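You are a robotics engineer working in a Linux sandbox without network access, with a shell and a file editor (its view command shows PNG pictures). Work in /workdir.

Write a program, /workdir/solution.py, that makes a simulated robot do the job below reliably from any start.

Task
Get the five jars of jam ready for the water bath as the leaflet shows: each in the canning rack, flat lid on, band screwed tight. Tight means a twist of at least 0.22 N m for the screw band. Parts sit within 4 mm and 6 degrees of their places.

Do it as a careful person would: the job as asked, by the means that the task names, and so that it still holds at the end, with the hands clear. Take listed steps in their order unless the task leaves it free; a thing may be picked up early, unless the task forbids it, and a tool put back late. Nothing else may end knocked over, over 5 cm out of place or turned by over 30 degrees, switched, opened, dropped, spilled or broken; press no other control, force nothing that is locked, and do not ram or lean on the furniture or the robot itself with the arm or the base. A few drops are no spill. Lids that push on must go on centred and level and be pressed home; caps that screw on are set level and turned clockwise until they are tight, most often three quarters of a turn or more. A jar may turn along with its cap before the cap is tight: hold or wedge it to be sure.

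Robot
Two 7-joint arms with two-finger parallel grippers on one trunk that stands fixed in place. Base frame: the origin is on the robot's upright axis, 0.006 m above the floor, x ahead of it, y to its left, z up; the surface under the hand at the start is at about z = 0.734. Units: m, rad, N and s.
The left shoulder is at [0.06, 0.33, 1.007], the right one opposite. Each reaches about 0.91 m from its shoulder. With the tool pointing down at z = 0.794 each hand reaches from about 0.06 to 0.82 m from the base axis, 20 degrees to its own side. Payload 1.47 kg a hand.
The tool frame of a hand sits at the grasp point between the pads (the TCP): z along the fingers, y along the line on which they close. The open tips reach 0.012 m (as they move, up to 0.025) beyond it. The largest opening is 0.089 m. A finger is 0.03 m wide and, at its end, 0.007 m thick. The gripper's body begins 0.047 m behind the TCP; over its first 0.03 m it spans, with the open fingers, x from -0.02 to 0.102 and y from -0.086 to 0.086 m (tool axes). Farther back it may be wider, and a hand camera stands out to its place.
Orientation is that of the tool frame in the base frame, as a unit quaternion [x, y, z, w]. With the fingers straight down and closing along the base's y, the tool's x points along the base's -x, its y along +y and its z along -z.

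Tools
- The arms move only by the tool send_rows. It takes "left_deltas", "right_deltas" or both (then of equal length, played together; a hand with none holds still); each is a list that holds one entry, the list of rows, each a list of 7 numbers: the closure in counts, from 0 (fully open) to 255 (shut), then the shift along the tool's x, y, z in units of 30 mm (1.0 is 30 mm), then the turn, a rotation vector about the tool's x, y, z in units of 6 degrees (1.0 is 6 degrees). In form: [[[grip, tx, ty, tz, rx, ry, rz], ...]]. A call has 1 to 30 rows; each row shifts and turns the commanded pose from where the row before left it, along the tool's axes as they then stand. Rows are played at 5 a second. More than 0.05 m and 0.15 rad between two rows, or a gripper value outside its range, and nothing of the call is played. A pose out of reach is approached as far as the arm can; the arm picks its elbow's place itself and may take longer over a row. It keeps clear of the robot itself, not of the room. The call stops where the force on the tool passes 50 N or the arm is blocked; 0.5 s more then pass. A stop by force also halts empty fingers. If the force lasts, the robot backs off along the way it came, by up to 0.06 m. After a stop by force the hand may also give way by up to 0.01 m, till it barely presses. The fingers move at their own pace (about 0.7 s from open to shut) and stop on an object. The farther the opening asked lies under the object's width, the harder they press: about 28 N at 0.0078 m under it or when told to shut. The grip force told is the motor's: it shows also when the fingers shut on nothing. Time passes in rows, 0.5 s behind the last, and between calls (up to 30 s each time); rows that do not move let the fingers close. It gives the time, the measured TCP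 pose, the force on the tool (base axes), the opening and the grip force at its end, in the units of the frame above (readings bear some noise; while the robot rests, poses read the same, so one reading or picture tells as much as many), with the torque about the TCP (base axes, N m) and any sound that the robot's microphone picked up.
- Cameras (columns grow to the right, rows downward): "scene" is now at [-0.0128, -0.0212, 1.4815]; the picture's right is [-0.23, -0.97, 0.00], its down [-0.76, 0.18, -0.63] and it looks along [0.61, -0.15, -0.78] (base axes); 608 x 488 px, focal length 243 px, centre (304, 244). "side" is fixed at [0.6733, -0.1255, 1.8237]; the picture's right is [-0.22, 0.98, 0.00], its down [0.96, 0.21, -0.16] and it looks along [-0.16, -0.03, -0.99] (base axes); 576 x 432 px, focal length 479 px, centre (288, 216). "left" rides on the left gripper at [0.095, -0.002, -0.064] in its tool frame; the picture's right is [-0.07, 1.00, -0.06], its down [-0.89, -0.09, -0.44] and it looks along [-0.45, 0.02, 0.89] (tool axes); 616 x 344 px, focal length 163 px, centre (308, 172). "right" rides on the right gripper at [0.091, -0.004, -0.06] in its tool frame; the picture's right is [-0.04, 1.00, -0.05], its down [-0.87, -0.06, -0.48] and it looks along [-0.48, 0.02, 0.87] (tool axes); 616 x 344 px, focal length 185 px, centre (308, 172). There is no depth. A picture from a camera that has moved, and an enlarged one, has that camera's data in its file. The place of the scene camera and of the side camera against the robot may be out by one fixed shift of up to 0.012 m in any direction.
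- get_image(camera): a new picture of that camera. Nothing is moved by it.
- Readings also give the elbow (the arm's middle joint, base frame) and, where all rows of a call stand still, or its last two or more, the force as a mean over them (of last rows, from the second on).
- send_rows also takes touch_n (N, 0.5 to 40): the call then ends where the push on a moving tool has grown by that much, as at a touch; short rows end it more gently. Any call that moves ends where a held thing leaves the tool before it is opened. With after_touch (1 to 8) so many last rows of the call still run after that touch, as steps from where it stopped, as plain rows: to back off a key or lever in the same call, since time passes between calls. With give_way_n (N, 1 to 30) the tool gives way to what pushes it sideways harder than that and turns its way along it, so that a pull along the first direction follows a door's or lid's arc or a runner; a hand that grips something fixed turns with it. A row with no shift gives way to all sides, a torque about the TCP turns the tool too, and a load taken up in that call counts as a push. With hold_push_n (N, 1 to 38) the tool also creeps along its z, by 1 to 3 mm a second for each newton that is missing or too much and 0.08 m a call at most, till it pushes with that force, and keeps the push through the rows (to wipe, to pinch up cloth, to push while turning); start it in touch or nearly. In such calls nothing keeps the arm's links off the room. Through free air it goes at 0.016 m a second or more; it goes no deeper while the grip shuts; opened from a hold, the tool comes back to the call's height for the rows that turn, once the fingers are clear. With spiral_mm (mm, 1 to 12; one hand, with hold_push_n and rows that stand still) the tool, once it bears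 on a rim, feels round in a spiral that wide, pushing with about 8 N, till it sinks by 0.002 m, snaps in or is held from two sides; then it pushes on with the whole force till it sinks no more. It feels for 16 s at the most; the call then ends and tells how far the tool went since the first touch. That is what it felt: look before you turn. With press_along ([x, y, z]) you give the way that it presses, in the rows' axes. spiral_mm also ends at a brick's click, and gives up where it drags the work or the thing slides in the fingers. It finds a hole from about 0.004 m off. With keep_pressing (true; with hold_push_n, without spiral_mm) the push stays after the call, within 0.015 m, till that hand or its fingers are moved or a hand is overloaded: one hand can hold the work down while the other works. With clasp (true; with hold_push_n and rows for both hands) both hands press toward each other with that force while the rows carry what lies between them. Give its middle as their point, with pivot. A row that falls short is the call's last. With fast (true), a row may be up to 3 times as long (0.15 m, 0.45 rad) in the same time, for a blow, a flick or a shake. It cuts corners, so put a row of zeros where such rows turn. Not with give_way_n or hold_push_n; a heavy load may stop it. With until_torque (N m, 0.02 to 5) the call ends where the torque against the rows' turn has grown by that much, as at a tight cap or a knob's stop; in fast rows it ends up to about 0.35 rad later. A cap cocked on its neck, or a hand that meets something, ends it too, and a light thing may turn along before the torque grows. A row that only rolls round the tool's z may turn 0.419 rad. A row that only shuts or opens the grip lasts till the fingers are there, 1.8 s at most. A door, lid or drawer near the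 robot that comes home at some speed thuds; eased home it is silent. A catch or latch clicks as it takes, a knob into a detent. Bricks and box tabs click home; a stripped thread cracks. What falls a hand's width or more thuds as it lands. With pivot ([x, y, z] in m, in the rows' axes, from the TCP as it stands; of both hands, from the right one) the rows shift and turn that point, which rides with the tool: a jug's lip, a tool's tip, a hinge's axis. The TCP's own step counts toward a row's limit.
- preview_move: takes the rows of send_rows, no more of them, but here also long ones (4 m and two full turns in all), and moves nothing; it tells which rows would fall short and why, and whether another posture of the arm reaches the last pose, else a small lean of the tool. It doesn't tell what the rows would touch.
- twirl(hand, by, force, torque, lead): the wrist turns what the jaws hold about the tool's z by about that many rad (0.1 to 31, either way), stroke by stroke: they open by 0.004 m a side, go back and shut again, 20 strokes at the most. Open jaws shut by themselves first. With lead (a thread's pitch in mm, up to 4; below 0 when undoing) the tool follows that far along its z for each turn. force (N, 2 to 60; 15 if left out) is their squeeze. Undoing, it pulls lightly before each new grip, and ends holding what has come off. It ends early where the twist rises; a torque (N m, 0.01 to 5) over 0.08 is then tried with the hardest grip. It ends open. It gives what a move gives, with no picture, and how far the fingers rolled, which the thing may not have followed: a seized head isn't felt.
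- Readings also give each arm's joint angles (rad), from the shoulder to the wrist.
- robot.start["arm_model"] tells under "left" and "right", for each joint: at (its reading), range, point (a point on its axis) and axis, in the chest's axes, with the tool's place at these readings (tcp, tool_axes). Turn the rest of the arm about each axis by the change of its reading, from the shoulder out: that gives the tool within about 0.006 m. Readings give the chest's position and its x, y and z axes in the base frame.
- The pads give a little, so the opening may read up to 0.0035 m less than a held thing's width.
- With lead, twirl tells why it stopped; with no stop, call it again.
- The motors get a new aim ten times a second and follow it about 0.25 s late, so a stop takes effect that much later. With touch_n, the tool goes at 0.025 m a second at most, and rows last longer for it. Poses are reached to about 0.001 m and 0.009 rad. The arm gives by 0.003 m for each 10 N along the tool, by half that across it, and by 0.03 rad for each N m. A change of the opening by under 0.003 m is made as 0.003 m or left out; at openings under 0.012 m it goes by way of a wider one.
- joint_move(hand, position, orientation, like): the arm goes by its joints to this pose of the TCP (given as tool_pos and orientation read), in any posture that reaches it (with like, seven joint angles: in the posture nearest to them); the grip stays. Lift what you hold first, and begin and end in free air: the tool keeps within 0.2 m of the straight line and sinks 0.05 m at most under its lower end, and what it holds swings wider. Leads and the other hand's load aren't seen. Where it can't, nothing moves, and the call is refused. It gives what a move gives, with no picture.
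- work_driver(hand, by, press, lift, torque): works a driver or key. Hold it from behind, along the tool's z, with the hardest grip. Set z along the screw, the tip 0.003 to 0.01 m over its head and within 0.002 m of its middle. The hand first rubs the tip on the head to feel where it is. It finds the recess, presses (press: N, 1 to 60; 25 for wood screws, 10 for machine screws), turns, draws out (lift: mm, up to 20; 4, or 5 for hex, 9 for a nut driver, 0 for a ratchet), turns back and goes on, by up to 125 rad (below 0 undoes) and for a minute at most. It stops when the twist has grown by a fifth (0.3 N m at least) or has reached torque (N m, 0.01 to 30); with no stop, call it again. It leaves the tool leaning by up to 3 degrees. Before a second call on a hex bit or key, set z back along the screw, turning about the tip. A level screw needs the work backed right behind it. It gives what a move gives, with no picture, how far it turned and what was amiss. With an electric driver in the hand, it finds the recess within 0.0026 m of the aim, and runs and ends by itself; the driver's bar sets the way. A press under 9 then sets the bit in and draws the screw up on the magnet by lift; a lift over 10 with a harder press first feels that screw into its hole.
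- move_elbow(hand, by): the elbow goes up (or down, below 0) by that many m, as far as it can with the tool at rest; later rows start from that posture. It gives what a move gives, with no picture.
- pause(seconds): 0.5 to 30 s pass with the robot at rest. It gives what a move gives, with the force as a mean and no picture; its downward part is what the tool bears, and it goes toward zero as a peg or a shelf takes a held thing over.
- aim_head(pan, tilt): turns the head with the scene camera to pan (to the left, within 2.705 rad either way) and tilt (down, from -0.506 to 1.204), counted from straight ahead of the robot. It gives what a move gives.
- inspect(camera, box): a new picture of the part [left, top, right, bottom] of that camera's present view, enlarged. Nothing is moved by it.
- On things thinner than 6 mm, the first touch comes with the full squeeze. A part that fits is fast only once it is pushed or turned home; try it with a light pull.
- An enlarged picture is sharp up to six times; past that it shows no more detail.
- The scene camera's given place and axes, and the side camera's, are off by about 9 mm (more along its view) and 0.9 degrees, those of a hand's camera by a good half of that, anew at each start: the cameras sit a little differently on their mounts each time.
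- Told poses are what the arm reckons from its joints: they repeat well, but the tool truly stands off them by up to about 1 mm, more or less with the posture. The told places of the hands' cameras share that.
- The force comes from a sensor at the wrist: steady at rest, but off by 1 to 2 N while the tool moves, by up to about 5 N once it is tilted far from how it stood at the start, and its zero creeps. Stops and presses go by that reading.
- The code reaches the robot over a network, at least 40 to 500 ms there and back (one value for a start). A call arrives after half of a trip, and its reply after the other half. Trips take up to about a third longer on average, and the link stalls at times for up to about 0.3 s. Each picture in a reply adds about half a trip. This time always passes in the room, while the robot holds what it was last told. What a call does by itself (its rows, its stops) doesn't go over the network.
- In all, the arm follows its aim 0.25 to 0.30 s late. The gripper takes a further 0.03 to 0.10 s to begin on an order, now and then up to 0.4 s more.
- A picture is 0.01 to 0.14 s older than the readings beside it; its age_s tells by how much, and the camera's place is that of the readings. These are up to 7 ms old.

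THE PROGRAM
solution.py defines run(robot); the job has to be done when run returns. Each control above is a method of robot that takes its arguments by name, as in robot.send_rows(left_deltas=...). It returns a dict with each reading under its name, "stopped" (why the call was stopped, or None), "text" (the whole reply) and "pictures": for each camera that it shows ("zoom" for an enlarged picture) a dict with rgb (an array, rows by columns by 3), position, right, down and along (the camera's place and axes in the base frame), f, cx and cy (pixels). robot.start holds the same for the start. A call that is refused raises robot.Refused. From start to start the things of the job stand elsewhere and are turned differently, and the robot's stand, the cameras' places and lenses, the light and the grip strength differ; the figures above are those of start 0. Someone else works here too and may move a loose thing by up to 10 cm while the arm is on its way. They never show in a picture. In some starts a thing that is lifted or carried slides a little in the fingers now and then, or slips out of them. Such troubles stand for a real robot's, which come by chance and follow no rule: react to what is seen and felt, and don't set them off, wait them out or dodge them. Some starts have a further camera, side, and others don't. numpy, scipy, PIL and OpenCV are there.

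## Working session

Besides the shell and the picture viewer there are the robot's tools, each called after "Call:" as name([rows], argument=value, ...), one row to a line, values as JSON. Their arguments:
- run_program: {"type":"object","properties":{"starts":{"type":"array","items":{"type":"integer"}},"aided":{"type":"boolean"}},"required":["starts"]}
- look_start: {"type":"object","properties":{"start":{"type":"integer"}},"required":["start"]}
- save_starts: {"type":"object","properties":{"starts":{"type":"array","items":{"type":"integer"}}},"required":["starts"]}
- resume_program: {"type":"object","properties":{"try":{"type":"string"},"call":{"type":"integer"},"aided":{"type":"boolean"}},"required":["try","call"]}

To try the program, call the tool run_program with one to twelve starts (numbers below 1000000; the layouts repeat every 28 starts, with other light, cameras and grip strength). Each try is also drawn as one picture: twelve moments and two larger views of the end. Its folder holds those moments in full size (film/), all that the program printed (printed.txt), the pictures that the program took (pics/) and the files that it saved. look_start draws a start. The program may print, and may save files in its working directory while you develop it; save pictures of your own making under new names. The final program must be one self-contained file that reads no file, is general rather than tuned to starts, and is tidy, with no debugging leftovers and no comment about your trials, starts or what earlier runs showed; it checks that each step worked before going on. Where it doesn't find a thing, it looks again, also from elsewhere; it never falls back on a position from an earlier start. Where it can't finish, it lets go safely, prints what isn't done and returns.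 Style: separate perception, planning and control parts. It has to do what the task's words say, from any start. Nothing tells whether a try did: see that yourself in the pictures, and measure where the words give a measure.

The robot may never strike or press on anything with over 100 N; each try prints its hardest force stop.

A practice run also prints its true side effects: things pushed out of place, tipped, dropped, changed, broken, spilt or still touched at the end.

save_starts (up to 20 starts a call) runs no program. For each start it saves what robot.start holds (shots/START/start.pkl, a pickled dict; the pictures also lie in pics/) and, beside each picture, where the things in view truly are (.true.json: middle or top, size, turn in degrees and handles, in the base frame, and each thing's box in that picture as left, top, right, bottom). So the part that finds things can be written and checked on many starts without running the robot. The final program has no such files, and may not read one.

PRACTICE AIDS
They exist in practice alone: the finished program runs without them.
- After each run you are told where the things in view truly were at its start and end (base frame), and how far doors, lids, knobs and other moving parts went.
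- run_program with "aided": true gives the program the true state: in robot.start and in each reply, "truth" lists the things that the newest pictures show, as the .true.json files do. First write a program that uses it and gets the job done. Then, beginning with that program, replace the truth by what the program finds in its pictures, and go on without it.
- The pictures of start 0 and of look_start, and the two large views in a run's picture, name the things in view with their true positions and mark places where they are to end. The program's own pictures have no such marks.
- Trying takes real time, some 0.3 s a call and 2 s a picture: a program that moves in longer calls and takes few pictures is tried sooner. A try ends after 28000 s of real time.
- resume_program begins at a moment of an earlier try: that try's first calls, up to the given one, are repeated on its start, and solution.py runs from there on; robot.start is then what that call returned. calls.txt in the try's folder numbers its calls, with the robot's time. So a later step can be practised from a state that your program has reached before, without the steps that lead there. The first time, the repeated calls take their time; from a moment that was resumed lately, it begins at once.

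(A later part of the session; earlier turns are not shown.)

```bash
cd /workdir && ls && ls runs && ls runs/014_start1 && wc -l src/*.py dev/harness.py && cat src/0_common.py src/4_control.py
```

```text
__pycache__
dev
m.py
mk.sh
mont.py
pics
runs
shots
solution.py
src
start0
tab.py
002_start1
004_start1
005_start1
006_start1
007_start1
008_start1
009_start1
010_start1
011_start1
012_start0
012_start5
012_start9
013_start31
013_start39
013_start41
013_start43
014_start1
calls.txt
checks.pkl
film
film.png
pics
points.pkl
printed.txt
solution.py
trace.txt
  196 src/0_common.py
  227 src/1_views.py
  230 src/2_parts.py
  320 src/3_model.py
  122 src/4_control.py
  385 src/5_job.py
   91 dev/harness.py
 1571 total
"""Get five jars of jam ready for the water bath.

The steps follow the leaflet: every jar into a ring of the rack, a flat lid on
every jar, then a band screwed tight on every jar. For the final twist one hand
holds the lid down, so that the jar cannot turn along, while the other turns.

Parts of the file: geometry, perception, planning, control, the job.
"""
from dataclasses import dataclass, replace
from itertools import product

import cv2
import numpy as np
from scipy import ndimage
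from scipy.optimize import least_squares, linear_sum_assignment
from scipy.spatial import cKDTree
from scipy.spatial.transform import Rotation

# =============================================================================
# Geometry
# =============================================================================

HANDS = ("left", "right")
SIDE = {"left": 1.0, "right": -1.0}
OTHER = {"left": "right", "right": "left"}
X, Y, UP = np.eye(3)
COUNT = 5

# Shapes of the kit in m. All share one scale factor, measured on the rack.
PLATE_RADIUS = 0.1095
PLATE_THICKNESS = 0.007
HOLE_RADII = 0.0231 + 0.01385 * np.arange(6)
HOLES_PER_CIRCLE = 30
HOLE_PHASE = np.radians(-3.0)
RING_CIRCLE = 0.0688
RING_RADIUS = 0.032
RING_HEIGHT = 0.029
KNOB_RADIUS = 0.011
KNOB_HEIGHT = 0.045
BOARD_THICKNESS = 0.008
PEG_HEIGHT = 0.0115
LEAFLET_LEAN = 0.5
LEAFLET_SIZE = (0.42, 0.31)
RADIUS = {"jar": 0.0273, "lid": 0.0247, "band": 0.0278}
HEIGHT = {"jar": 0.0645, "lid": 0.0039, "band": 0.0147}
JAR_PROFILE = [(0.025, 0.0), (0.0273, 0.014), (0.0273, 0.04)]
LID_RECESS = 0.004

PAD_HALF_WIDTH = 0.016
TURN_STEP = 0.14
CARRY_HEIGHT = 0.17
PRESS_OPENING = 0.012
TWIST_STROKE = 0.3


class Mishap(Exception):
    """A step didn't work out as planned."""


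def unit(vector):
    return np.asarray(vector, float) / max(np.linalg.norm(vector), 1e-12)


def wrap(angle):
    return (angle + np.pi) % (2 * np.pi) - np.pi


def azimuth(vector):
    return np.arctan2(vector[1], vector[0])


def heading(angle):
    """Level unit vectors for one or more azimuths."""
    return np.stack([np.cos(angle), np.sin(angle), np.zeros_like(angle)], -1)


def turn(vectors):
    """Rotation matrices for one or more rotation vectors."""
    vectors = np.asarray(vectors, float)
    if vectors.ndim == 1:
        return cv2.Rodrigues(vectors)[0]
    return Rotation.from_rotvec(vectors.reshape(-1, 3)).as_matrix().reshape(*vectors.shape, 3)


def rotvec(matrices):
    return Rotation.from_matrix(matrices.reshape(-1, 3, 3)).as_rotvec().reshape(matrices.shape[:-1])


def about(axis, angles):
    return turn(np.multiply.outer(angles, axis))


def tilt_to(axis):
    """The shortest rotation that takes the vertical to the axis."""
    normal = np.array([-axis[1], axis[0], 0.0])
    angle = np.arctan2(np.linalg.norm(normal), axis[2])
    return turn(unit(normal if normal.any() else X) * angle)


def level_distance(a, b):
    return float(np.hypot(a[0] - b[0], a[1] - b[1]))


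@dataclass
class Pose:
    """A frame, or an array of frames: the origin p, and the axes as the columns of R."""
    p: np.ndarray
    R: np.ndarray

    def __post_init__(self):
        shape = np.broadcast_shapes(np.shape(self.p), self.R.shape[:-1])
        self.p, self.R = np.broadcast_to(self.p, shape), np.broadcast_to(self.R, shape + (3,))

    def __getitem__(self, index):
        return Pose(self.p[index], self.R[index])

    def __len__(self):
        return len(self.p)

    def __matmul__(self, other):
        return Pose(self.p + (self.R @ other.p[..., None])[..., 0], self.R @ other.R)

    @classmethod
    def join(cls, poses):
        return cls(np.vstack([pose.p for pose in poses]), np.vstack([pose.R.reshape(-1, 3, 3) for pose in poses]))

    def inverse(self):
        back = self.R.swapaxes(-1, -2)
        return Pose(-(back @ self.p[..., None])[..., 0], back)

    def apply(self, points):
        origin = self.p if self.p.ndim == 1 or np.ndim(points) == 1 else self.p[..., None, :]
        return np.asarray(points) @ self.R.swapaxes(-1, -2) + origin

    def shifted(self, shift):
        return Pose(self.p + shift, self.R)

    def swung(self, centre, angles):
        """This frame turned about the vertical through the centre."""
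        return Pose(centre, about(UP, angles)) @ self.shifted(-centre)


@dataclass(eq=False)
class Part:
    """A jar, lid or band: the middle of its top and its axis (foot to top)."""
    kind: str
    top: np.ndarray
    axis: np.ndarray
    scale: float
    score: float = 0.0
    failures: int = 0

    @property
    def radius(self):
        return RADIUS[self.kind] * self.scale

    @property
    def height(self):
        return HEIGHT[self.kind] * self.scale

    @property
    def middle(self):
        return self.top - self.axis * self.height / 2

    @property
    def tilt(self):
        return float(np.arccos(np.clip(self.axis[2], -1.0, 1.0)))

    @property
    def frame(self):
        return Pose(self.top, tilt_to(self.axis))

    def moved(self, pose):
        return replace(self, top=pose.apply(self.top), axis=pose.R @ self.axis)


@dataclass
class Rack:
    """The rack: the middle of its plate's top and the azimuth of ring 0."""
    centre: np.ndarray
    yaw: float
    scale: float

    @property
    def table(self):
        return self.centre[2] - PLATE_THICKNESS * self.scale

    def seat(self, ring):
        """The point of the plate under the middle of a ring."""
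        return self.centre + RING_CIRCLE * self.scale * heading(self.yaw + 2 * np.pi * ring / COUNT)

    def holes(self):
        steps = np.arange(HOLES_PER_CIRCLE) + 0.5 * np.arange(len(HOLE_RADII))[:, None]
        ways = heading(self.yaw + HOLE_PHASE + 2 * np.pi * steps / HOLES_PER_CIRCLE)
        return self.centre + self.scale * (HOLE_RADII[:, None, None] * ways).reshape(-1, 3)



# =============================================================================
# Control
# =============================================================================

GRIP_OPENINGS = [0.0, 0.0104, 0.0187, 0.0367, 0.054, 0.072, 0.0889]
GRIP_COUNTS = [255, 225, 200, 150, 100, 50, 0]
ROW_SHIFT, ROW_TURN = 0.03, np.radians(6)


class Arm:
    """One arm with its hand: its latest readings and the moves made of rows."""

    def __init__(self, robot, hand, readings):
        self.robot, self.hand, self.readings = robot, hand, readings
        self.closure = 0

    def read(self, name):
        return np.array(self.readings[f"{self.hand}_{name}"], float)

    @property
    def pose(self):
        return Pose(self.read("tool_pos"), Rotation.from_quat(self.read("orientation")).as_matrix())

    @property
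    def roll(self):
        return self.read("joint angles")[6]

    @property
    def holding(self):
        return self.closure == 255 and self.read("opening") > 0.002

    def play(self, motions, **options):
        """Play rows; True if they ended at a touch or twist that the options ask for."""
        rows = [[self.closure, *map(float, motion)] for motion in motions]
        for first in range(0, len(rows), 30):
            reply = self.robot.send_rows(**{f"{self.hand}_deltas": [rows[first:first + 30]]}, **options)
            self.readings.update(reply)
            if reply["stopped"] and "asked" in reply["stopped"]:
                return True
            if reply["stopped"]:
                raise Mishap(reply["stopped"])
            if "out of reach" in reply["text"]:
                raise Mishap(f"the {self.hand} hand fell short")
        return False

    def follow(self, poses, rest=1, **options):
        steps = Pose.join([self.pose, poses[:-1]]).inverse() @ poses
        motions = np.c_[steps.p / ROW_SHIFT, rotvec(steps.R) / ROW_TURN]
        return self.play(np.vstack([motions, np.zeros((rest, 6))]), **options)

    def move(self, goal, step=0.02):
        self.follow(between(self.pose, goal, step))

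    def feel(self, goal, step=0.005, force=3.0):
        """Go toward the goal until something is touched; True if so."""
        return self.follow(between(self.pose, goal, step), rest=0, touch_n=force)

    def approach(self, goal):
        if self.feel(goal, force=4.0):
            raise Mishap(f"the {self.hand} hand met something on its way")

    def settle(self, goal):
        """Take out what a longer move has left of the way to the goal."""
        for _ in range(2):
            rest = self.pose.inverse() @ goal
            if np.linalg.norm(rest.p) > 0.0005 or np.linalg.norm(rotvec(rest.R)) > 0.012:
                self.move(goal)

    def rise(self, height):
        if self.pose.p[2] < height - 0.005:
            self.move(self.pose.shifted(UP * (height - self.pose.p[2])), 0.015)

    def grip(self, opening):
        closure = int(round(np.interp(opening, GRIP_OPENINGS, GRIP_COUNTS)))
        if closure != self.closure:
            self.closure = closure
            self.play(np.zeros((1, 6)))

    def swing(self, centre, angle, step=TURN_STEP, **options):
        """Turn about the vertical through the centre, clockwise if the angle is above 0."""
        angles = np.linspace(0, -angle, int(np.ceil(abs(angle) / step)) + 1)[1:]
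        return self.follow(self.pose.swung(centre, angles), **options)

    def pressing(self, force, way=-UP):
        """The options of a call that keeps pushing that way."""
        return {"hold_push_n": force, "press_along": (self.pose.R.T @ way).tolist()}


class Cameras:
    """Takes pictures and corrects them for the cameras' mounting errors."""

    def __init__(self, robot, arms):
        self.robot, self.arms = robot, arms
        views = {name: View.of(name, robot.start["pictures"][name]) for name in ("scene", *HANDS)}
        self.lenses = {**views, **{hand: replace(views[hand], pose=arms[hand].pose.inverse() @ views[hand].pose)
                                   for hand in HANDS}}
        self.errors = {}

    def view(self, camera, picture):
        return View.of(camera, picture).corrected(self.errors.get(camera, np.zeros(6)))

    def whole(self, camera):
        return self.view(camera, self.robot.get_image(camera=camera)["pictures"][camera])

    def zoom(self, camera, centres, radius):
        """An enlarged view that takes in level discs round the centres."""
        lens = self.lenses[camera]
        if camera in HANDS:
            lens = replace(lens, pose=self.arms[camera].pose @ lens.pose)
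        rims = np.reshape(centres, (-1, 1, 3)) + radius * heading(YAWS)
        pixels = np.clip(lens.project(rims.reshape(-1, 3)), 0, lens.size)
        if np.ptp(pixels, axis=0).min() < 8:
            return self.whole(camera)
        box = [int(value) for value in (*pixels.min(0), *pixels.max(0))]
        return self.view(camera, self.robot.inspect(camera=camera, box=box)["pictures"]["zoom"])

    def aim_head(self, point):
        way = point - self.lenses["scene"].pose.p
        self.robot.aim_head(pan=float(azimuth(way)), tilt=float(min(-np.arcsin(unit(way)[2]), 1.2)))
        self.lenses["scene"] = self.whole("scene")
```

```bash
cd /workdir && cat src/5_job.py dev/harness.py mk.sh
```

```text
# =============================================================================
# The job
# =============================================================================

TABLE_GUESS = 0.738
LEAST_TWIST, AIMED_TWIST = 0.25, 0.31
THREAD_ANGLE = 10.0
# Where the top of each part belongs, above the rack's plate.
SEATED = {"jar": 0.0645, "lid": 0.0657, "band": 0.0672}
# Turn of the camera from straight out, lean toward the shoulder, lean to the side.
ATTITUDES = [(2.2, 0.0, 0.0), (1.3, 0.1, 0.5), (0.0, 0.65, 0.0), (-1.3, 0.1, -0.5), (-2.2, 0.0, 0.0)]


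class Job:
    def __init__(self, robot):
        readings = dict(robot.start)
        chest = Pose(np.array(readings["chest position"]), turn(rotvec(np.array(readings["chest axes"]).T)))
        self.troubles = (Mishap, robot.Refused)
        self.arms = {hand: Arm(robot, hand, readings) for hand in HANDS}
        self.cameras = Cameras(robot, self.arms)
        self.planner = Planner({hand: Kinematics(readings["arm_model"][hand], chest) for hand in HANDS},
                               {hand: self.cameras.lenses[hand].pose.p for hand in HANDS})
        self.rack = self.leaflet = self.ground = self.origin = None
        self.loose = []
        self.rings = [{} for _ in range(COUNT)]
        self.twists = [0.0] * COUNT

    # ---- getting about ----

    def obstacles(self, spared=None):
        """All that is in the way, but for what stands where the spared part does."""
        parts = self.loose + [part for ring in self.rings for part in ring.values()]
        parts = [part for part in parts if spared is None or level_distance(part.top, spared.top) > 0.02]
        return Obstacles(self.rack, parts, self.leaflet, self.ground)

    def above(self, pose):
        return pose.shifted(UP * (self.rack.table + CARRY_HEIGHT - pose.p[2]))

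    def travel(self, arm, goal):
        obstacles = self.obstacles() if self.rack else None
        arm.follow(self.planner.path(arm.hand, arm.pose, arm.roll, goal, obstacles, 0.03 if arm.holding else 0.04))

    def is_parked(self, hand):
        return np.linalg.norm(self.arms[hand].pose.p - self.planner.park(hand).p) < 0.03

    def park(self, *hands):
        for hand in hands:
            if not self.is_parked(hand):
                self.arms[hand].rise((self.rack.table if self.rack else TABLE_GUESS) + CARRY_HEIGHT)
                self.travel(self.arms[hand], self.planner.park(hand))

    def take_arm(self, hand):
        self.park(OTHER[hand])
        return self.arms[hand]

    # ---- looking ----

    def spot_rack(self, scale, scales):
        """A sighting of the rack by the head camera, wherever it stands."""
        z = self.rack.centre[2] if self.rack else TABLE_GUESS + PLATE_THICKNESS
        for aside in (0.0, -0.3, 0.3):
            middle = np.array([0.55, aside, z])
            if aside:
                self.cameras.aim_head(middle)
            for place in rack_candidates(self.cameras.zoom("scene", middle, 0.36), z):
                sighting = sight_rack(self.cameras.zoom("scene", place, 0.14), Rack(place, 0.0, scale), scales, 0.04)
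                if sighting:
                    return sighting
        raise Mishap("the rack isn't to be seen")

    def calibrate(self):
        """Find the rack and, by its holes seen from many sides, how the cameras truly sit."""
        self.park(*HANDS)
        first = self.spot_rack(1.0, np.arange(0.86, 1.2, 0.02))
        self.rack, sightings = first.rack, [first]
        self.leaflet = find_leaflet(self.cameras.whole("scene"), self.rack)
        for hand in HANDS:
            arm = self.take_arm(hand)
            for pose in self.planner.lookouts(hand, self.rack.centre, self.obstacles(), ATTITUDES):
                self.travel(arm, pose)
                view = self.cameras.zoom(hand, self.rack.centre, 0.125)
                sightings += filter(None, [sight_rack(view, self.rack, np.arange(0.9, 1.11, 0.02), 0.045)])
        self.park(*HANDS)
        last = sight_rack(self.cameras.zoom("scene", self.rack.centre, 0.14), self.rack)
        if not last or level_distance(last.rack.centre, self.rack.centre) > 0.002:
            raise Mishap("the rack has been moved")
        if any(sum(sighting.view.camera == hand for sighting in sightings) < 3 for hand in HANDS):
            raise Mishap("the hands' cameras don't make out the rack")
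        rack, errors = calibrate(sightings, self.rack)
        self.rack = find_rings([s.view.corrected(errors[s.view.camera]) for s in sightings], rack)
        self.cameras.errors = errors

    def model(self, kind, place):
        """A part as it would lie at that place of the table: lids on pegs, the rest maybe on a board."""
        scale = self.rack.scale
        foot = BOARD_THICKNESS + PEG_HEIGHT * scale if kind == "lid" else BOARD_THICKNESS / 2
        return Part(kind, np.r_[place[:2], self.rack.table + foot + HEIGHT[kind] * scale], UP, scale)

    def seated(self, kind, ring):
        """A part as it is to sit at a ring, over what is there already."""
        below = [part.top for other, part in self.rings[ring].items() if other != kind] or [self.rack.seat(ring)]
        height = self.rack.centre[2] + SEATED[kind] * self.rack.scale
        return Part(kind, np.r_[np.mean(below, 0)[:2], height], UP, self.rack.scale)

    def open_rings(self, kind):
        return [ring for ring in range(COUNT) if len(self.rings[ring]) == list(SEATED).index(kind)]

    def gather(self, view, middle, half):
        """Add the loose parts that the view shows round a place."""
        obstacles = self.obstacles()

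        def allowed(place):
            return (level_distance(place, self.rack.centre) > PLATE_RADIUS * self.rack.scale
                    and obstacles.to_leaflet(place) > 0.005
                    and all(level_distance(place, part.top) > 0.035 for part in self.loose))

        for kind in SEATED:
            if any(kind not in ring for ring in self.rings):
                self.loose += find_parts(view, self.model(kind, middle), half, allowed)

    def follow_rack(self, rack):
        """Take the rack to stand as now seen, with all that is in it."""
        change = Pose(rack.centre, about(UP, rack.yaw - self.rack.yaw)) @ Pose(-self.rack.centre, np.eye(3))
        self.rings = [{kind: part.moved(change) for kind, part in ring.items()} for ring in self.rings]
        self.rack = rack

    def survey(self, kind):
        """See how things stand now; look on from elsewhere while parts of the kind are missing."""
        self.park(*HANDS)
        sighting = sight_rack(self.cameras.zoom("scene", self.rack.centre, 0.14), self.rack, reach=0.008)
        if sighting:
            self.follow_rack(sighting.rack)
        else:
            sighting = self.spot_rack(self.rack.scale, (1.0,))
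            rack = find_rings([sighting.view], sighting.rack)
            self.follow_rack(replace(rack, yaw=nearest_yaw(rack.yaw, self.rack.yaw, 2 * np.pi / COUNT)))
        view = self.cameras.whole("scene")
        self.leaflet, self.ground = find_leaflet(view, self.rack), Ground(view, self.rack)
        before, self.loose = self.loose, []
        looks = [("scene", 0.0, aside, 0.36) for aside in (0.33, -0.33)]
        looks += [("scene", ahead, aside, 0.22) for ahead in (-0.15, 0.15) for aside in (0.5, 0.17, -0.17, -0.5)]
        looks += [(hand, ahead, aside * SIDE[hand], 0.22) for hand in HANDS
                  for ahead, aside in ((0.05, 0.08), (0.1, 0.35), (-0.12, 0.3))]
        for number, (camera, ahead, aside, half) in enumerate(looks):
            if number >= 2 and sum(part.kind == kind for part in self.loose) >= len(self.open_rings(kind)):
                break
            middle = self.rack.centre + [ahead, aside, 0.0]
            if camera in HANDS:
                for pose in self.planner.lookouts(camera, middle, self.obstacles(), [(0.0, 0.2, 0.0)]):
                    self.travel(self.take_arm(camera), pose)
            self.gather(self.cameras.zoom(camera, middle, half), middle, half)
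        for number, part in enumerate(self.loose):
            if part.kind == "jar":
                view = self.cameras.zoom("scene", part.middle, 0.08)
                part = best_of([part, fit_part(view, self.model("jar", part.top), 0.015)], 1)[0]
            failures = [old.failures for old in before if level_distance(old.top, part.top) < 0.02]
            self.loose[number] = replace(part, failures=sum(failures))

    def check(self, arm, part, reach, spread):
        """The part as the hand's camera finds it near where it is taken to be."""
        view = self.cameras.zoom(arm.hand, [part.top, part.top - part.axis * part.height], part.radius + 0.025)
        found = fit_part(view, part, reach, spread)
        if not is_seen(view, found):
            raise Mishap(f"the {part.kind} isn't where it should be")
        return found

    # ---- picking and placing ----

    def pick(self, arm, part, hold_costs):
        """Take the part up; returns it in the tool's frame."""
        holds = [(hold, cost) for (hold, _), cost in zip(holds_of(part), hold_costs) if np.isfinite(cost)]
        obstacles = self.obstacles(part)
        arm.grip(2 * part.radius + WIDE)
        self.travel(arm, self.above(self.planner.best_pose(arm.hand, part, holds, WIDE, obstacles, arm.roll)))
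        part = self.check(arm, self.model(part.kind, part.top), 0.015, (0.005, 0.2))
        grasp = self.planner.best_pose(arm.hand, part, holds, WIDE, obstacles, arm.roll)
        clear = part.axis * ((part.top - grasp.p) @ part.axis + 0.04)
        self.travel(arm, self.above(grasp.shifted(clear)))
        arm.approach(grasp.shifted(clear))
        found = self.check(arm, part, 0.004, (0.002, 0.05))
        grasp = grasp.shifted(found.top - part.top)
        arm.settle(grasp.shifted(clear))
        if arm.feel(grasp, 0.003) and np.linalg.norm(arm.pose.p - grasp.p) > 0.003:
            raise Mishap(f"the fingers don't get down beside the {part.kind}")
        part = self.check(arm, found, 0.004, (0.002, 0.05))
        arm.grip(0.0)
        self.origin = arm.pose
        if abs(arm.read("opening") - 2 * part.radius) > 0.007:
            raise Mishap(f"the fingers didn't shut on the {part.kind}")
        held = part.moved(arm.pose.inverse())
        arm.rise(self.rack.table + CARRY_HEIGHT)
        return held

    def check_held(self, arm, held):
        """The held part in the tool's frame, as it sits there now."""
        if not arm.holding:
            raise Mishap(f"the {held.kind} has slipped out of the fingers")
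        return self.check(arm, held.moved(arm.pose), 0.012, (0.005, 0.15)).moved(arm.pose.inverse())

    def check_ring(self, arm, ring):
        """Look at the uppermost thing at a ring, or at the rack if the ring is empty."""
        if self.rings[ring]:
            kind = list(self.rings[ring])[-1]
            self.rings[ring][kind] = self.check(arm, self.rings[ring][kind], 0.006, (0.002, 0.05))
            return
        sighting = sight_rack(self.cameras.zoom(arm.hand, self.rack.centre, 0.11), self.rack, reach=0.008)
        if not sighting:
            raise Mishap("the rack isn't where it was")
        self.follow_rack(sighting.rack)

    def bring(self, arm, held, ring):
        """Set the held part down at its ring; returns it in the tool's frame, and how far above its seat it is."""
        held = self.check_held(arm, held)
        place, hold = self.seated(held.kind, ring), held.frame.inverse()
        if held.kind == "band":
            pose, _ = self.planner.stroke(arm.hand, place, [hold], self.obstacles(place))
        else:
            pose = self.planner.best_pose(arm.hand, place, [(hold, 0.0)], SNUG, self.obstacles(place), arm.roll)
        self.travel(arm, self.above(pose))
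        self.check_ring(arm, ring)
        place = self.seated(held.kind, ring)
        clear = UP * ({"jar": RING_HEIGHT, "lid": HEIGHT["lid"], "band": HEIGHT["band"]}[held.kind] * held.scale + 0.008)
        held = self.check_held(arm, held)
        arm.settle(self.above(aligned(arm.pose, held, place)))
        arm.approach(aligned(arm.pose, held, place).shifted(clear))
        held = self.check_held(arm, held)
        pose = aligned(arm.pose, held, place)
        arm.settle(pose.shifted(clear))
        arm.feel(pose.shifted(-UP * (0.0 if held.kind == "lid" else 0.003)), 0.002 if held.kind == "jar" else 0.001)
        return held, arm.pose.p[2] - pose.p[2]

    def put(self, arm, held, ring):
        """Put a jar into its ring or a lid on its jar, and see that it sits."""
        held, gap = self.bring(arm, held, ring)
        if gap > 0.007:
            raise Mishap(f"the {held.kind} doesn't go down to its place")
        self.rings[ring][held.kind] = held.moved(arm.pose)
        arm.grip(2 * held.radius + SNUG)
        arm.rise(self.rack.table + CARRY_HEIGHT)
        self.confirm(arm, held.kind, ring)

    def confirm(self, arm, kind, ring):
        place = self.seated(kind, ring)
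        self.rings[ring].pop(kind, None)
        part = self.check(arm, place, 0.012, (0.003, 0.1))
        self.rings[ring][kind] = part
        if np.linalg.norm(part.top - place.top) > 0.0035 or part.tilt > 0.07:
            raise Mishap(f"the {kind} doesn't sit well")

    # ---- screwing ----

    def screw(self, arm, held, ring):
        """Set a band on its jar and turn it down, stroke by stroke, until the jar turns along."""
        held, gap = self.bring(arm, held, ring)
        if gap > 0.75 * held.height:
            raise Mishap("the band doesn't go over the jar's neck")
        place, turned = self.seated("band", ring), 0.0
        obstacles = self.obstacles(place)
        _, angle = self.planner.stroke(arm.hand, place, [held.frame.inverse()], obstacles)
        holds = [hold_at(place, lean, DEPTHS["band"][0] * place.scale) for lean in LEANS[LEANS >= 0]]
        band = self.rings[ring]["band"] = held.moved(arm.pose)
        while True:
            angle = min(angle, THREAD_ANGLE + 0.2 - turned)
            arm.swing(band.top, angle, rest=0, **arm.pressing(4.0))
            turned += angle
            arm.grip(2 * band.radius + SNUG)
            if turned >= THREAD_ANGLE:
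                break
            band = replace(held.moved(arm.pose), axis=UP)
            start, angle = self.planner.stroke(arm.hand, band, holds, obstacles)
            arm.rise(arm.pose.p[2] + 0.03)
            self.travel(arm, start.shifted(0.03 * UP))
            found = self.check(arm, band, 0.005, (0.002, 0.05))
            start, band = start.shifted(found.top - band.top), found
            arm.settle(start.shifted(0.02 * UP))
            arm.approach(start)
            arm.grip(0.0)
            held = band.moved(arm.pose.inverse())
        arm.rise(self.rack.table + CARRY_HEIGHT)
        self.confirm(arm, "band", ring)

    def tighten(self, ring):
        """Twist a band tight while the other hand holds the jar down by its lid."""
        band = replace(self.rings[ring]["band"], axis=UP)
        twists = self.planner.twists(band, self.obstacles(band))
        if not twists:
            raise Mishap("there is no room for both hands at the jar")
        twist = twists[0]
        turner, presser = self.take_arm(twist.hand), self.arms[OTHER[twist.hand]]
        turner.grip(2 * band.radius + SNUG)
        self.travel(turner, self.above(twist.grip))
        turner.approach(twist.grip.shifted(0.03 * UP))
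        shift = self.check(turner, band, 0.006, (0.002, 0.05)).top - band.top
        turner.settle(twist.grip.shifted(shift + 0.025 * UP))
        turner.approach(twist.grip.shifted(shift))
        slack = turner.read("torque")
        presser.grip(PRESS_OPENING)
        self.travel(presser, twist.ready.shifted(shift))
        try:
            presser.approach(twist.approach.shifted(shift))
            presser.approach(twist.press.shifted(shift + 0.007 * UP))
            presser.feel(twist.press.shifted(shift - 0.005 * UP), 0.002)
            presser.play(np.zeros((10, 6)), keep_pressing=True, **presser.pressing(35.0, -presser.pose.R[:, 0]))
            turner.grip(0.0)
            for _ in range(8):
                turner.swing(band.top + shift, TWIST_STROKE / 8, rest=2)
                self.twists[ring] = max(self.twists[ring], (turner.read("torque") - slack)[2])
        finally:
            turner.grip(2 * band.radius + SNUG)
            presser.move(presser.pose.shifted(0.018 * UP), 0.005)
            presser.move(twist.approach.shifted(shift))
            presser.move(twist.ready.shifted(shift))
            self.park(presser.hand)
        turner.rise(self.rack.table + CARRY_HEIGHT)

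    # ---- the steps in their order ----

    def let_go(self):
        """Put back what a hand still holds, and take the hands away."""
        for arm in self.arms.values():
            if arm.holding and np.linalg.norm(arm.pose.p - self.origin.p) > 0.005:
                arm.rise(self.rack.table + CARRY_HEIGHT)
                self.travel(arm, self.above(self.origin))
                arm.feel(self.origin, 0.003)
            if arm.closure == 255:
                arm.grip(arm.read("opening") + SNUG)
        self.park(*HANDS)

    def attempt(self, step, *arguments):
        try:
            step(*arguments)
            return True
        except self.troubles as trouble:
            print(f"Trouble: {trouble}")
            self.let_go()
            return False

    def serve_next(self, kind):
        parts, rings = [part for part in self.loose if part.kind == kind], self.open_rings(kind)
        if not parts:
            raise Mishap(f"no further {kind} is to be found")
        busy = next((hand for hand in HANDS if not self.is_parked(hand)), None)
        hand, i, j, costs = self.planner.transfer(parts, [self.seated(kind, ring) for ring in rings],
                                                  self.obstacles, busy)
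        arm = self.take_arm(hand)
        parts[i].failures += 1
        held = self.pick(arm, parts[i], costs)
        self.loose.remove(parts[i])
        (self.screw if kind == "band" else self.put)(arm, held, rings[j])

    def serve_all(self, kind):
        for _ in range(6):
            if self.open_rings(kind):
                self.survey(kind)
            while self.open_rings(kind) and self.attempt(self.serve_next, kind):
                pass

    def work(self):
        if not self.cameras.errors and not any(self.attempt(self.calibrate) for _ in range(3)):
            raise Mishap("the rack couldn't be located")
        for kind in SEATED:
            self.serve_all(kind)
        for ring in range(COUNT):
            if "band" in self.rings[ring] and not self.twists[ring]:
                self.attempt(self.tighten, ring)
        self.park(*HANDS)

    def report(self):
        for ring, parts in enumerate(self.rings):
            missing = [kind for kind in SEATED if kind not in parts]
            if missing:
                print(f"Not done: ring {ring + 1} lacks its {', '.join(missing)}.")
            else:
                print(f"Ring {ring + 1}: band twisted with {self.twists[ring]:.2f} N m.")


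def run(robot):
    job = Job(robot)
    try:
        job.attempt(job.work)
    except job.troubles as trouble:
        print(f"The hands couldn't be cleared: {trouble}")
    job.report()


# ======== development harness (not part of the final program) ========
import os, pickle, sys, time, traceback
np.set_printoptions(precision=1, suppress=True, linewidth=200)
_NAMES = {'canning jar': 'jar', 'screw band': 'band', 'flat lid': 'lid', 'canning rack': 'rack'}
_out = []
def _p(*a):
    _out.append(' '.join(str(x) for x in a))
def _stack():
    return '>'.join(f.name for f in traceback.extract_stack()[:-2] if f.name in vars(Job) or f.name in vars(Arm)).replace('attempt>','').replace('work>','').replace('serve_all>','').replace('serve_next>','').replace('>follow','').replace('>play','')
class _Robot:
    def __init__(s, r):
        s.r, s.n, s.truth, s.Refused, s.start = r, 0, None, r.Refused, r.start
    def __getattr__(s, name):
        def call(**kw):
            t = time.time(); s.n += 1
            rep = getattr(s.r, name)(**kw)
            if rep.get('truth'): s.truth = rep['truth']
            if name not in ('inspect', 'get_image', 'preview_move'):
                h = kw.get('hand') or ('left' if 'left_deltas' in kw else 'right')
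                o = {k: v for k, v in kw.items() if 'deltas' not in k and k not in ('press_along', 'like', 'position', 'orientation', 'hand')}
                n = len(kw[h + '_deltas'][0]) if name == 'send_rows' else name
                _p('#%d t%.0f' % (s.n, rep['time']), h[0], _stack(), n, o or '', rep[h + '_tool_pos'], 'F', rep[h + '_contact_force'], 'T', rep[h + '_torque'], 'o', rep[h + '_opening'], rep[h + '_grip_force'], 'q', np.array(rep[h + '_joint angles']),
                   ('OTHER F %s T %s' % (rep[OTHER[h] + '_contact_force'], rep[OTHER[h] + '_torque'])) if np.linalg.norm(rep[OTHER[h] + '_contact_force']) > 4 else '',
                   'STOP:' + rep['stopped'][:110] if rep['stopped'] else '', [(k, v) for k, v in rep.items() if k not in s.start and k not in ('stopped', 'text', 'truth') and 'joints allow' not in k and not k.startswith('stopped') and 'mean' not in k] or '')
            return rep
        return call
_run, _checks = run, []
def run(robot):
    R = _Robot(robot); t0 = time.time()
    def nearest(kind, p):
        ts = [t for t in R.truth or [] if _NAMES.get(t['name']) == kind]
        return min(ts, key=lambda t: np.linalg.norm(t['centre'] - p)) if ts else None
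    fit = fit_part
    def traced_fit(view, guess, *a, **k):
        part = fit(view, guess, *a, **k)
        if sys._getframe(1).f_code.co_name != 'find_parts':
            t = nearest(part.kind, part.middle)
            _checks.append(dict(n=R.n, at=_stack(), view=replace(view, rgb=cv2.imencode('.jpg', view.rgb[..., ::-1], [cv2.IMWRITE_JPEG_QUALITY, 97])[1]), guess=guess, args=a, part=part, truth=R.truth))
            _p('   #%d fit' % R.n, _stack(), part.kind, (part.top * 1000), 'moved', (part.top - guess.top) * 1000, 'tilt %.1f score %.2f' % (np.degrees(part.tilt), part.score), kind_by_colour(view, part),
               ('| ERR %s tilt %d yaw %d' % ((part.middle - t['centre']) * 1000, t['tilt'], t['yaw']), 'jar', nearest('jar', part.middle) and nearest('jar', part.middle)['yaw']) if t else '')
        return part
    globals()['fit_part'] = traced_fit
    init, attempt, follow, survey = Job.__init__, Job.attempt, Job.follow_rack, Job.survey
    keys = ('rack', 'leaflet', 'ground', 'loose', 'rings', 'twists')
    def plain(x):
        if isinstance(x, (Rack, Part, Pose, Ground, Grid, View)): return ('@', type(x).__name__, plain(vars(x)))
        if isinstance(x, dict): return {k: plain(v) for k, v in x.items()}
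        if isinstance(x, list): return [plain(v) for v in x]
        return x
    def rich(x):
        if isinstance(x, tuple) and len(x) == 3 and isinstance(x[0], str) and x[0] == '@':
            o = object.__new__(globals()[x[1]]); vars(o).update(rich(x[2])); return o
        if isinstance(x, dict): return {k: rich(v) for k, v in x.items()}
        if isinstance(x, list): return [rich(v) for v in x]
        return x
    points = {}
    if RESUME:
        saved = pickle.load(open('/workdir/runs/%s/points.pkl' % RESUME[0], 'rb'))
        R.start, R.n = saved['start'], RESUME[1]
    points['start'] = R.start
    def traced_init(s, r):
        init(s, r)
        if RESUME:
            state = rich(saved[RESUME[1]])
            vars(s).update(state['job']); s.cameras.errors = state['errors']; s.arms['left'].readings.update(state['readings'])
            for h in HANDS: s.arms[h].closure = state['closure'][h]
    def traced_attempt(s, step, *a):
        points[R.n] = pickle.loads(pickle.dumps(plain(dict(job={k: getattr(s, k) for k in keys}, errors=s.cameras.errors, closure={h: s.arms[h].closure for h in HANDS}, readings={k: v for k, v in s.arms['left'].readings.items() if k != 'pictures'}))))
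        _p('== POINT', R.n, step.__name__, a, 'real %.0f' % (time.time() - t0))
        def inner(*a):
            try: step(*a)
            except s.troubles as e:
                _p('!! TROUBLE #%d' % R.n, e); raise
        return attempt(s, inner, *a)
    def traced_follow(s, rack):
        t = nearest('rack', rack.centre)
        _p('   #%d rack' % R.n, rack.centre * 1000, 'moved', (rack.centre - s.rack.centre) * 1000, 'dyaw %.1f s %.3f' % (np.degrees(rack.yaw - s.rack.yaw), rack.scale), ('| ERR', np.r_[(rack.centre - t['centre'])[:2], rack.table - t['foot_top_z'][0]] * 1000, round((np.degrees(rack.yaw) - 90 - t['yaw'] + 36) % 72 - 36, 1)) if t else '')
        follow(s, rack)
    def traced_survey(s, *a):
        survey(s, *a)
        _p('   survey', [(p.kind, *np.round(p.top[:2], 3).tolist(), round(np.degrees(p.tilt)), round(p.score, 2)) for p in s.loose])
    Job.__init__, Job.attempt, Job.follow_rack, Job.survey = traced_init, traced_attempt, traced_follow, traced_survey
    try:
        _run(R)
    except Exception:
        print(traceback.format_exc()[-1500:])
    open('trace.txt', 'w').write('\n'.join(_out) + '\n')
    pickle.dump(points, open('points.pkl', 'wb')); pickle.dump(plain(_checks), open('checks.pkl', 'wb'))
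    print('calls', R.n, 'real %.0f' % (time.time() - t0))
#!/bin/bash
# mk.sh [final | TRY CALL]
cd /workdir
if [ "$1" = final ]; then cat src/*.py > solution.py; else
( cat src/*.py; [ -n "$EXTRA" ] && cat $EXTRA; if [ -n "$1" ]; then echo "RESUME=('$1',$2)"; else echo "RESUME=None"; fi; cat dev/harness.py ) > solution.py; fi
python -m py_compile solution.py && python -m pyflakes solution.py 2>/dev/null; wc -l solution.py
```

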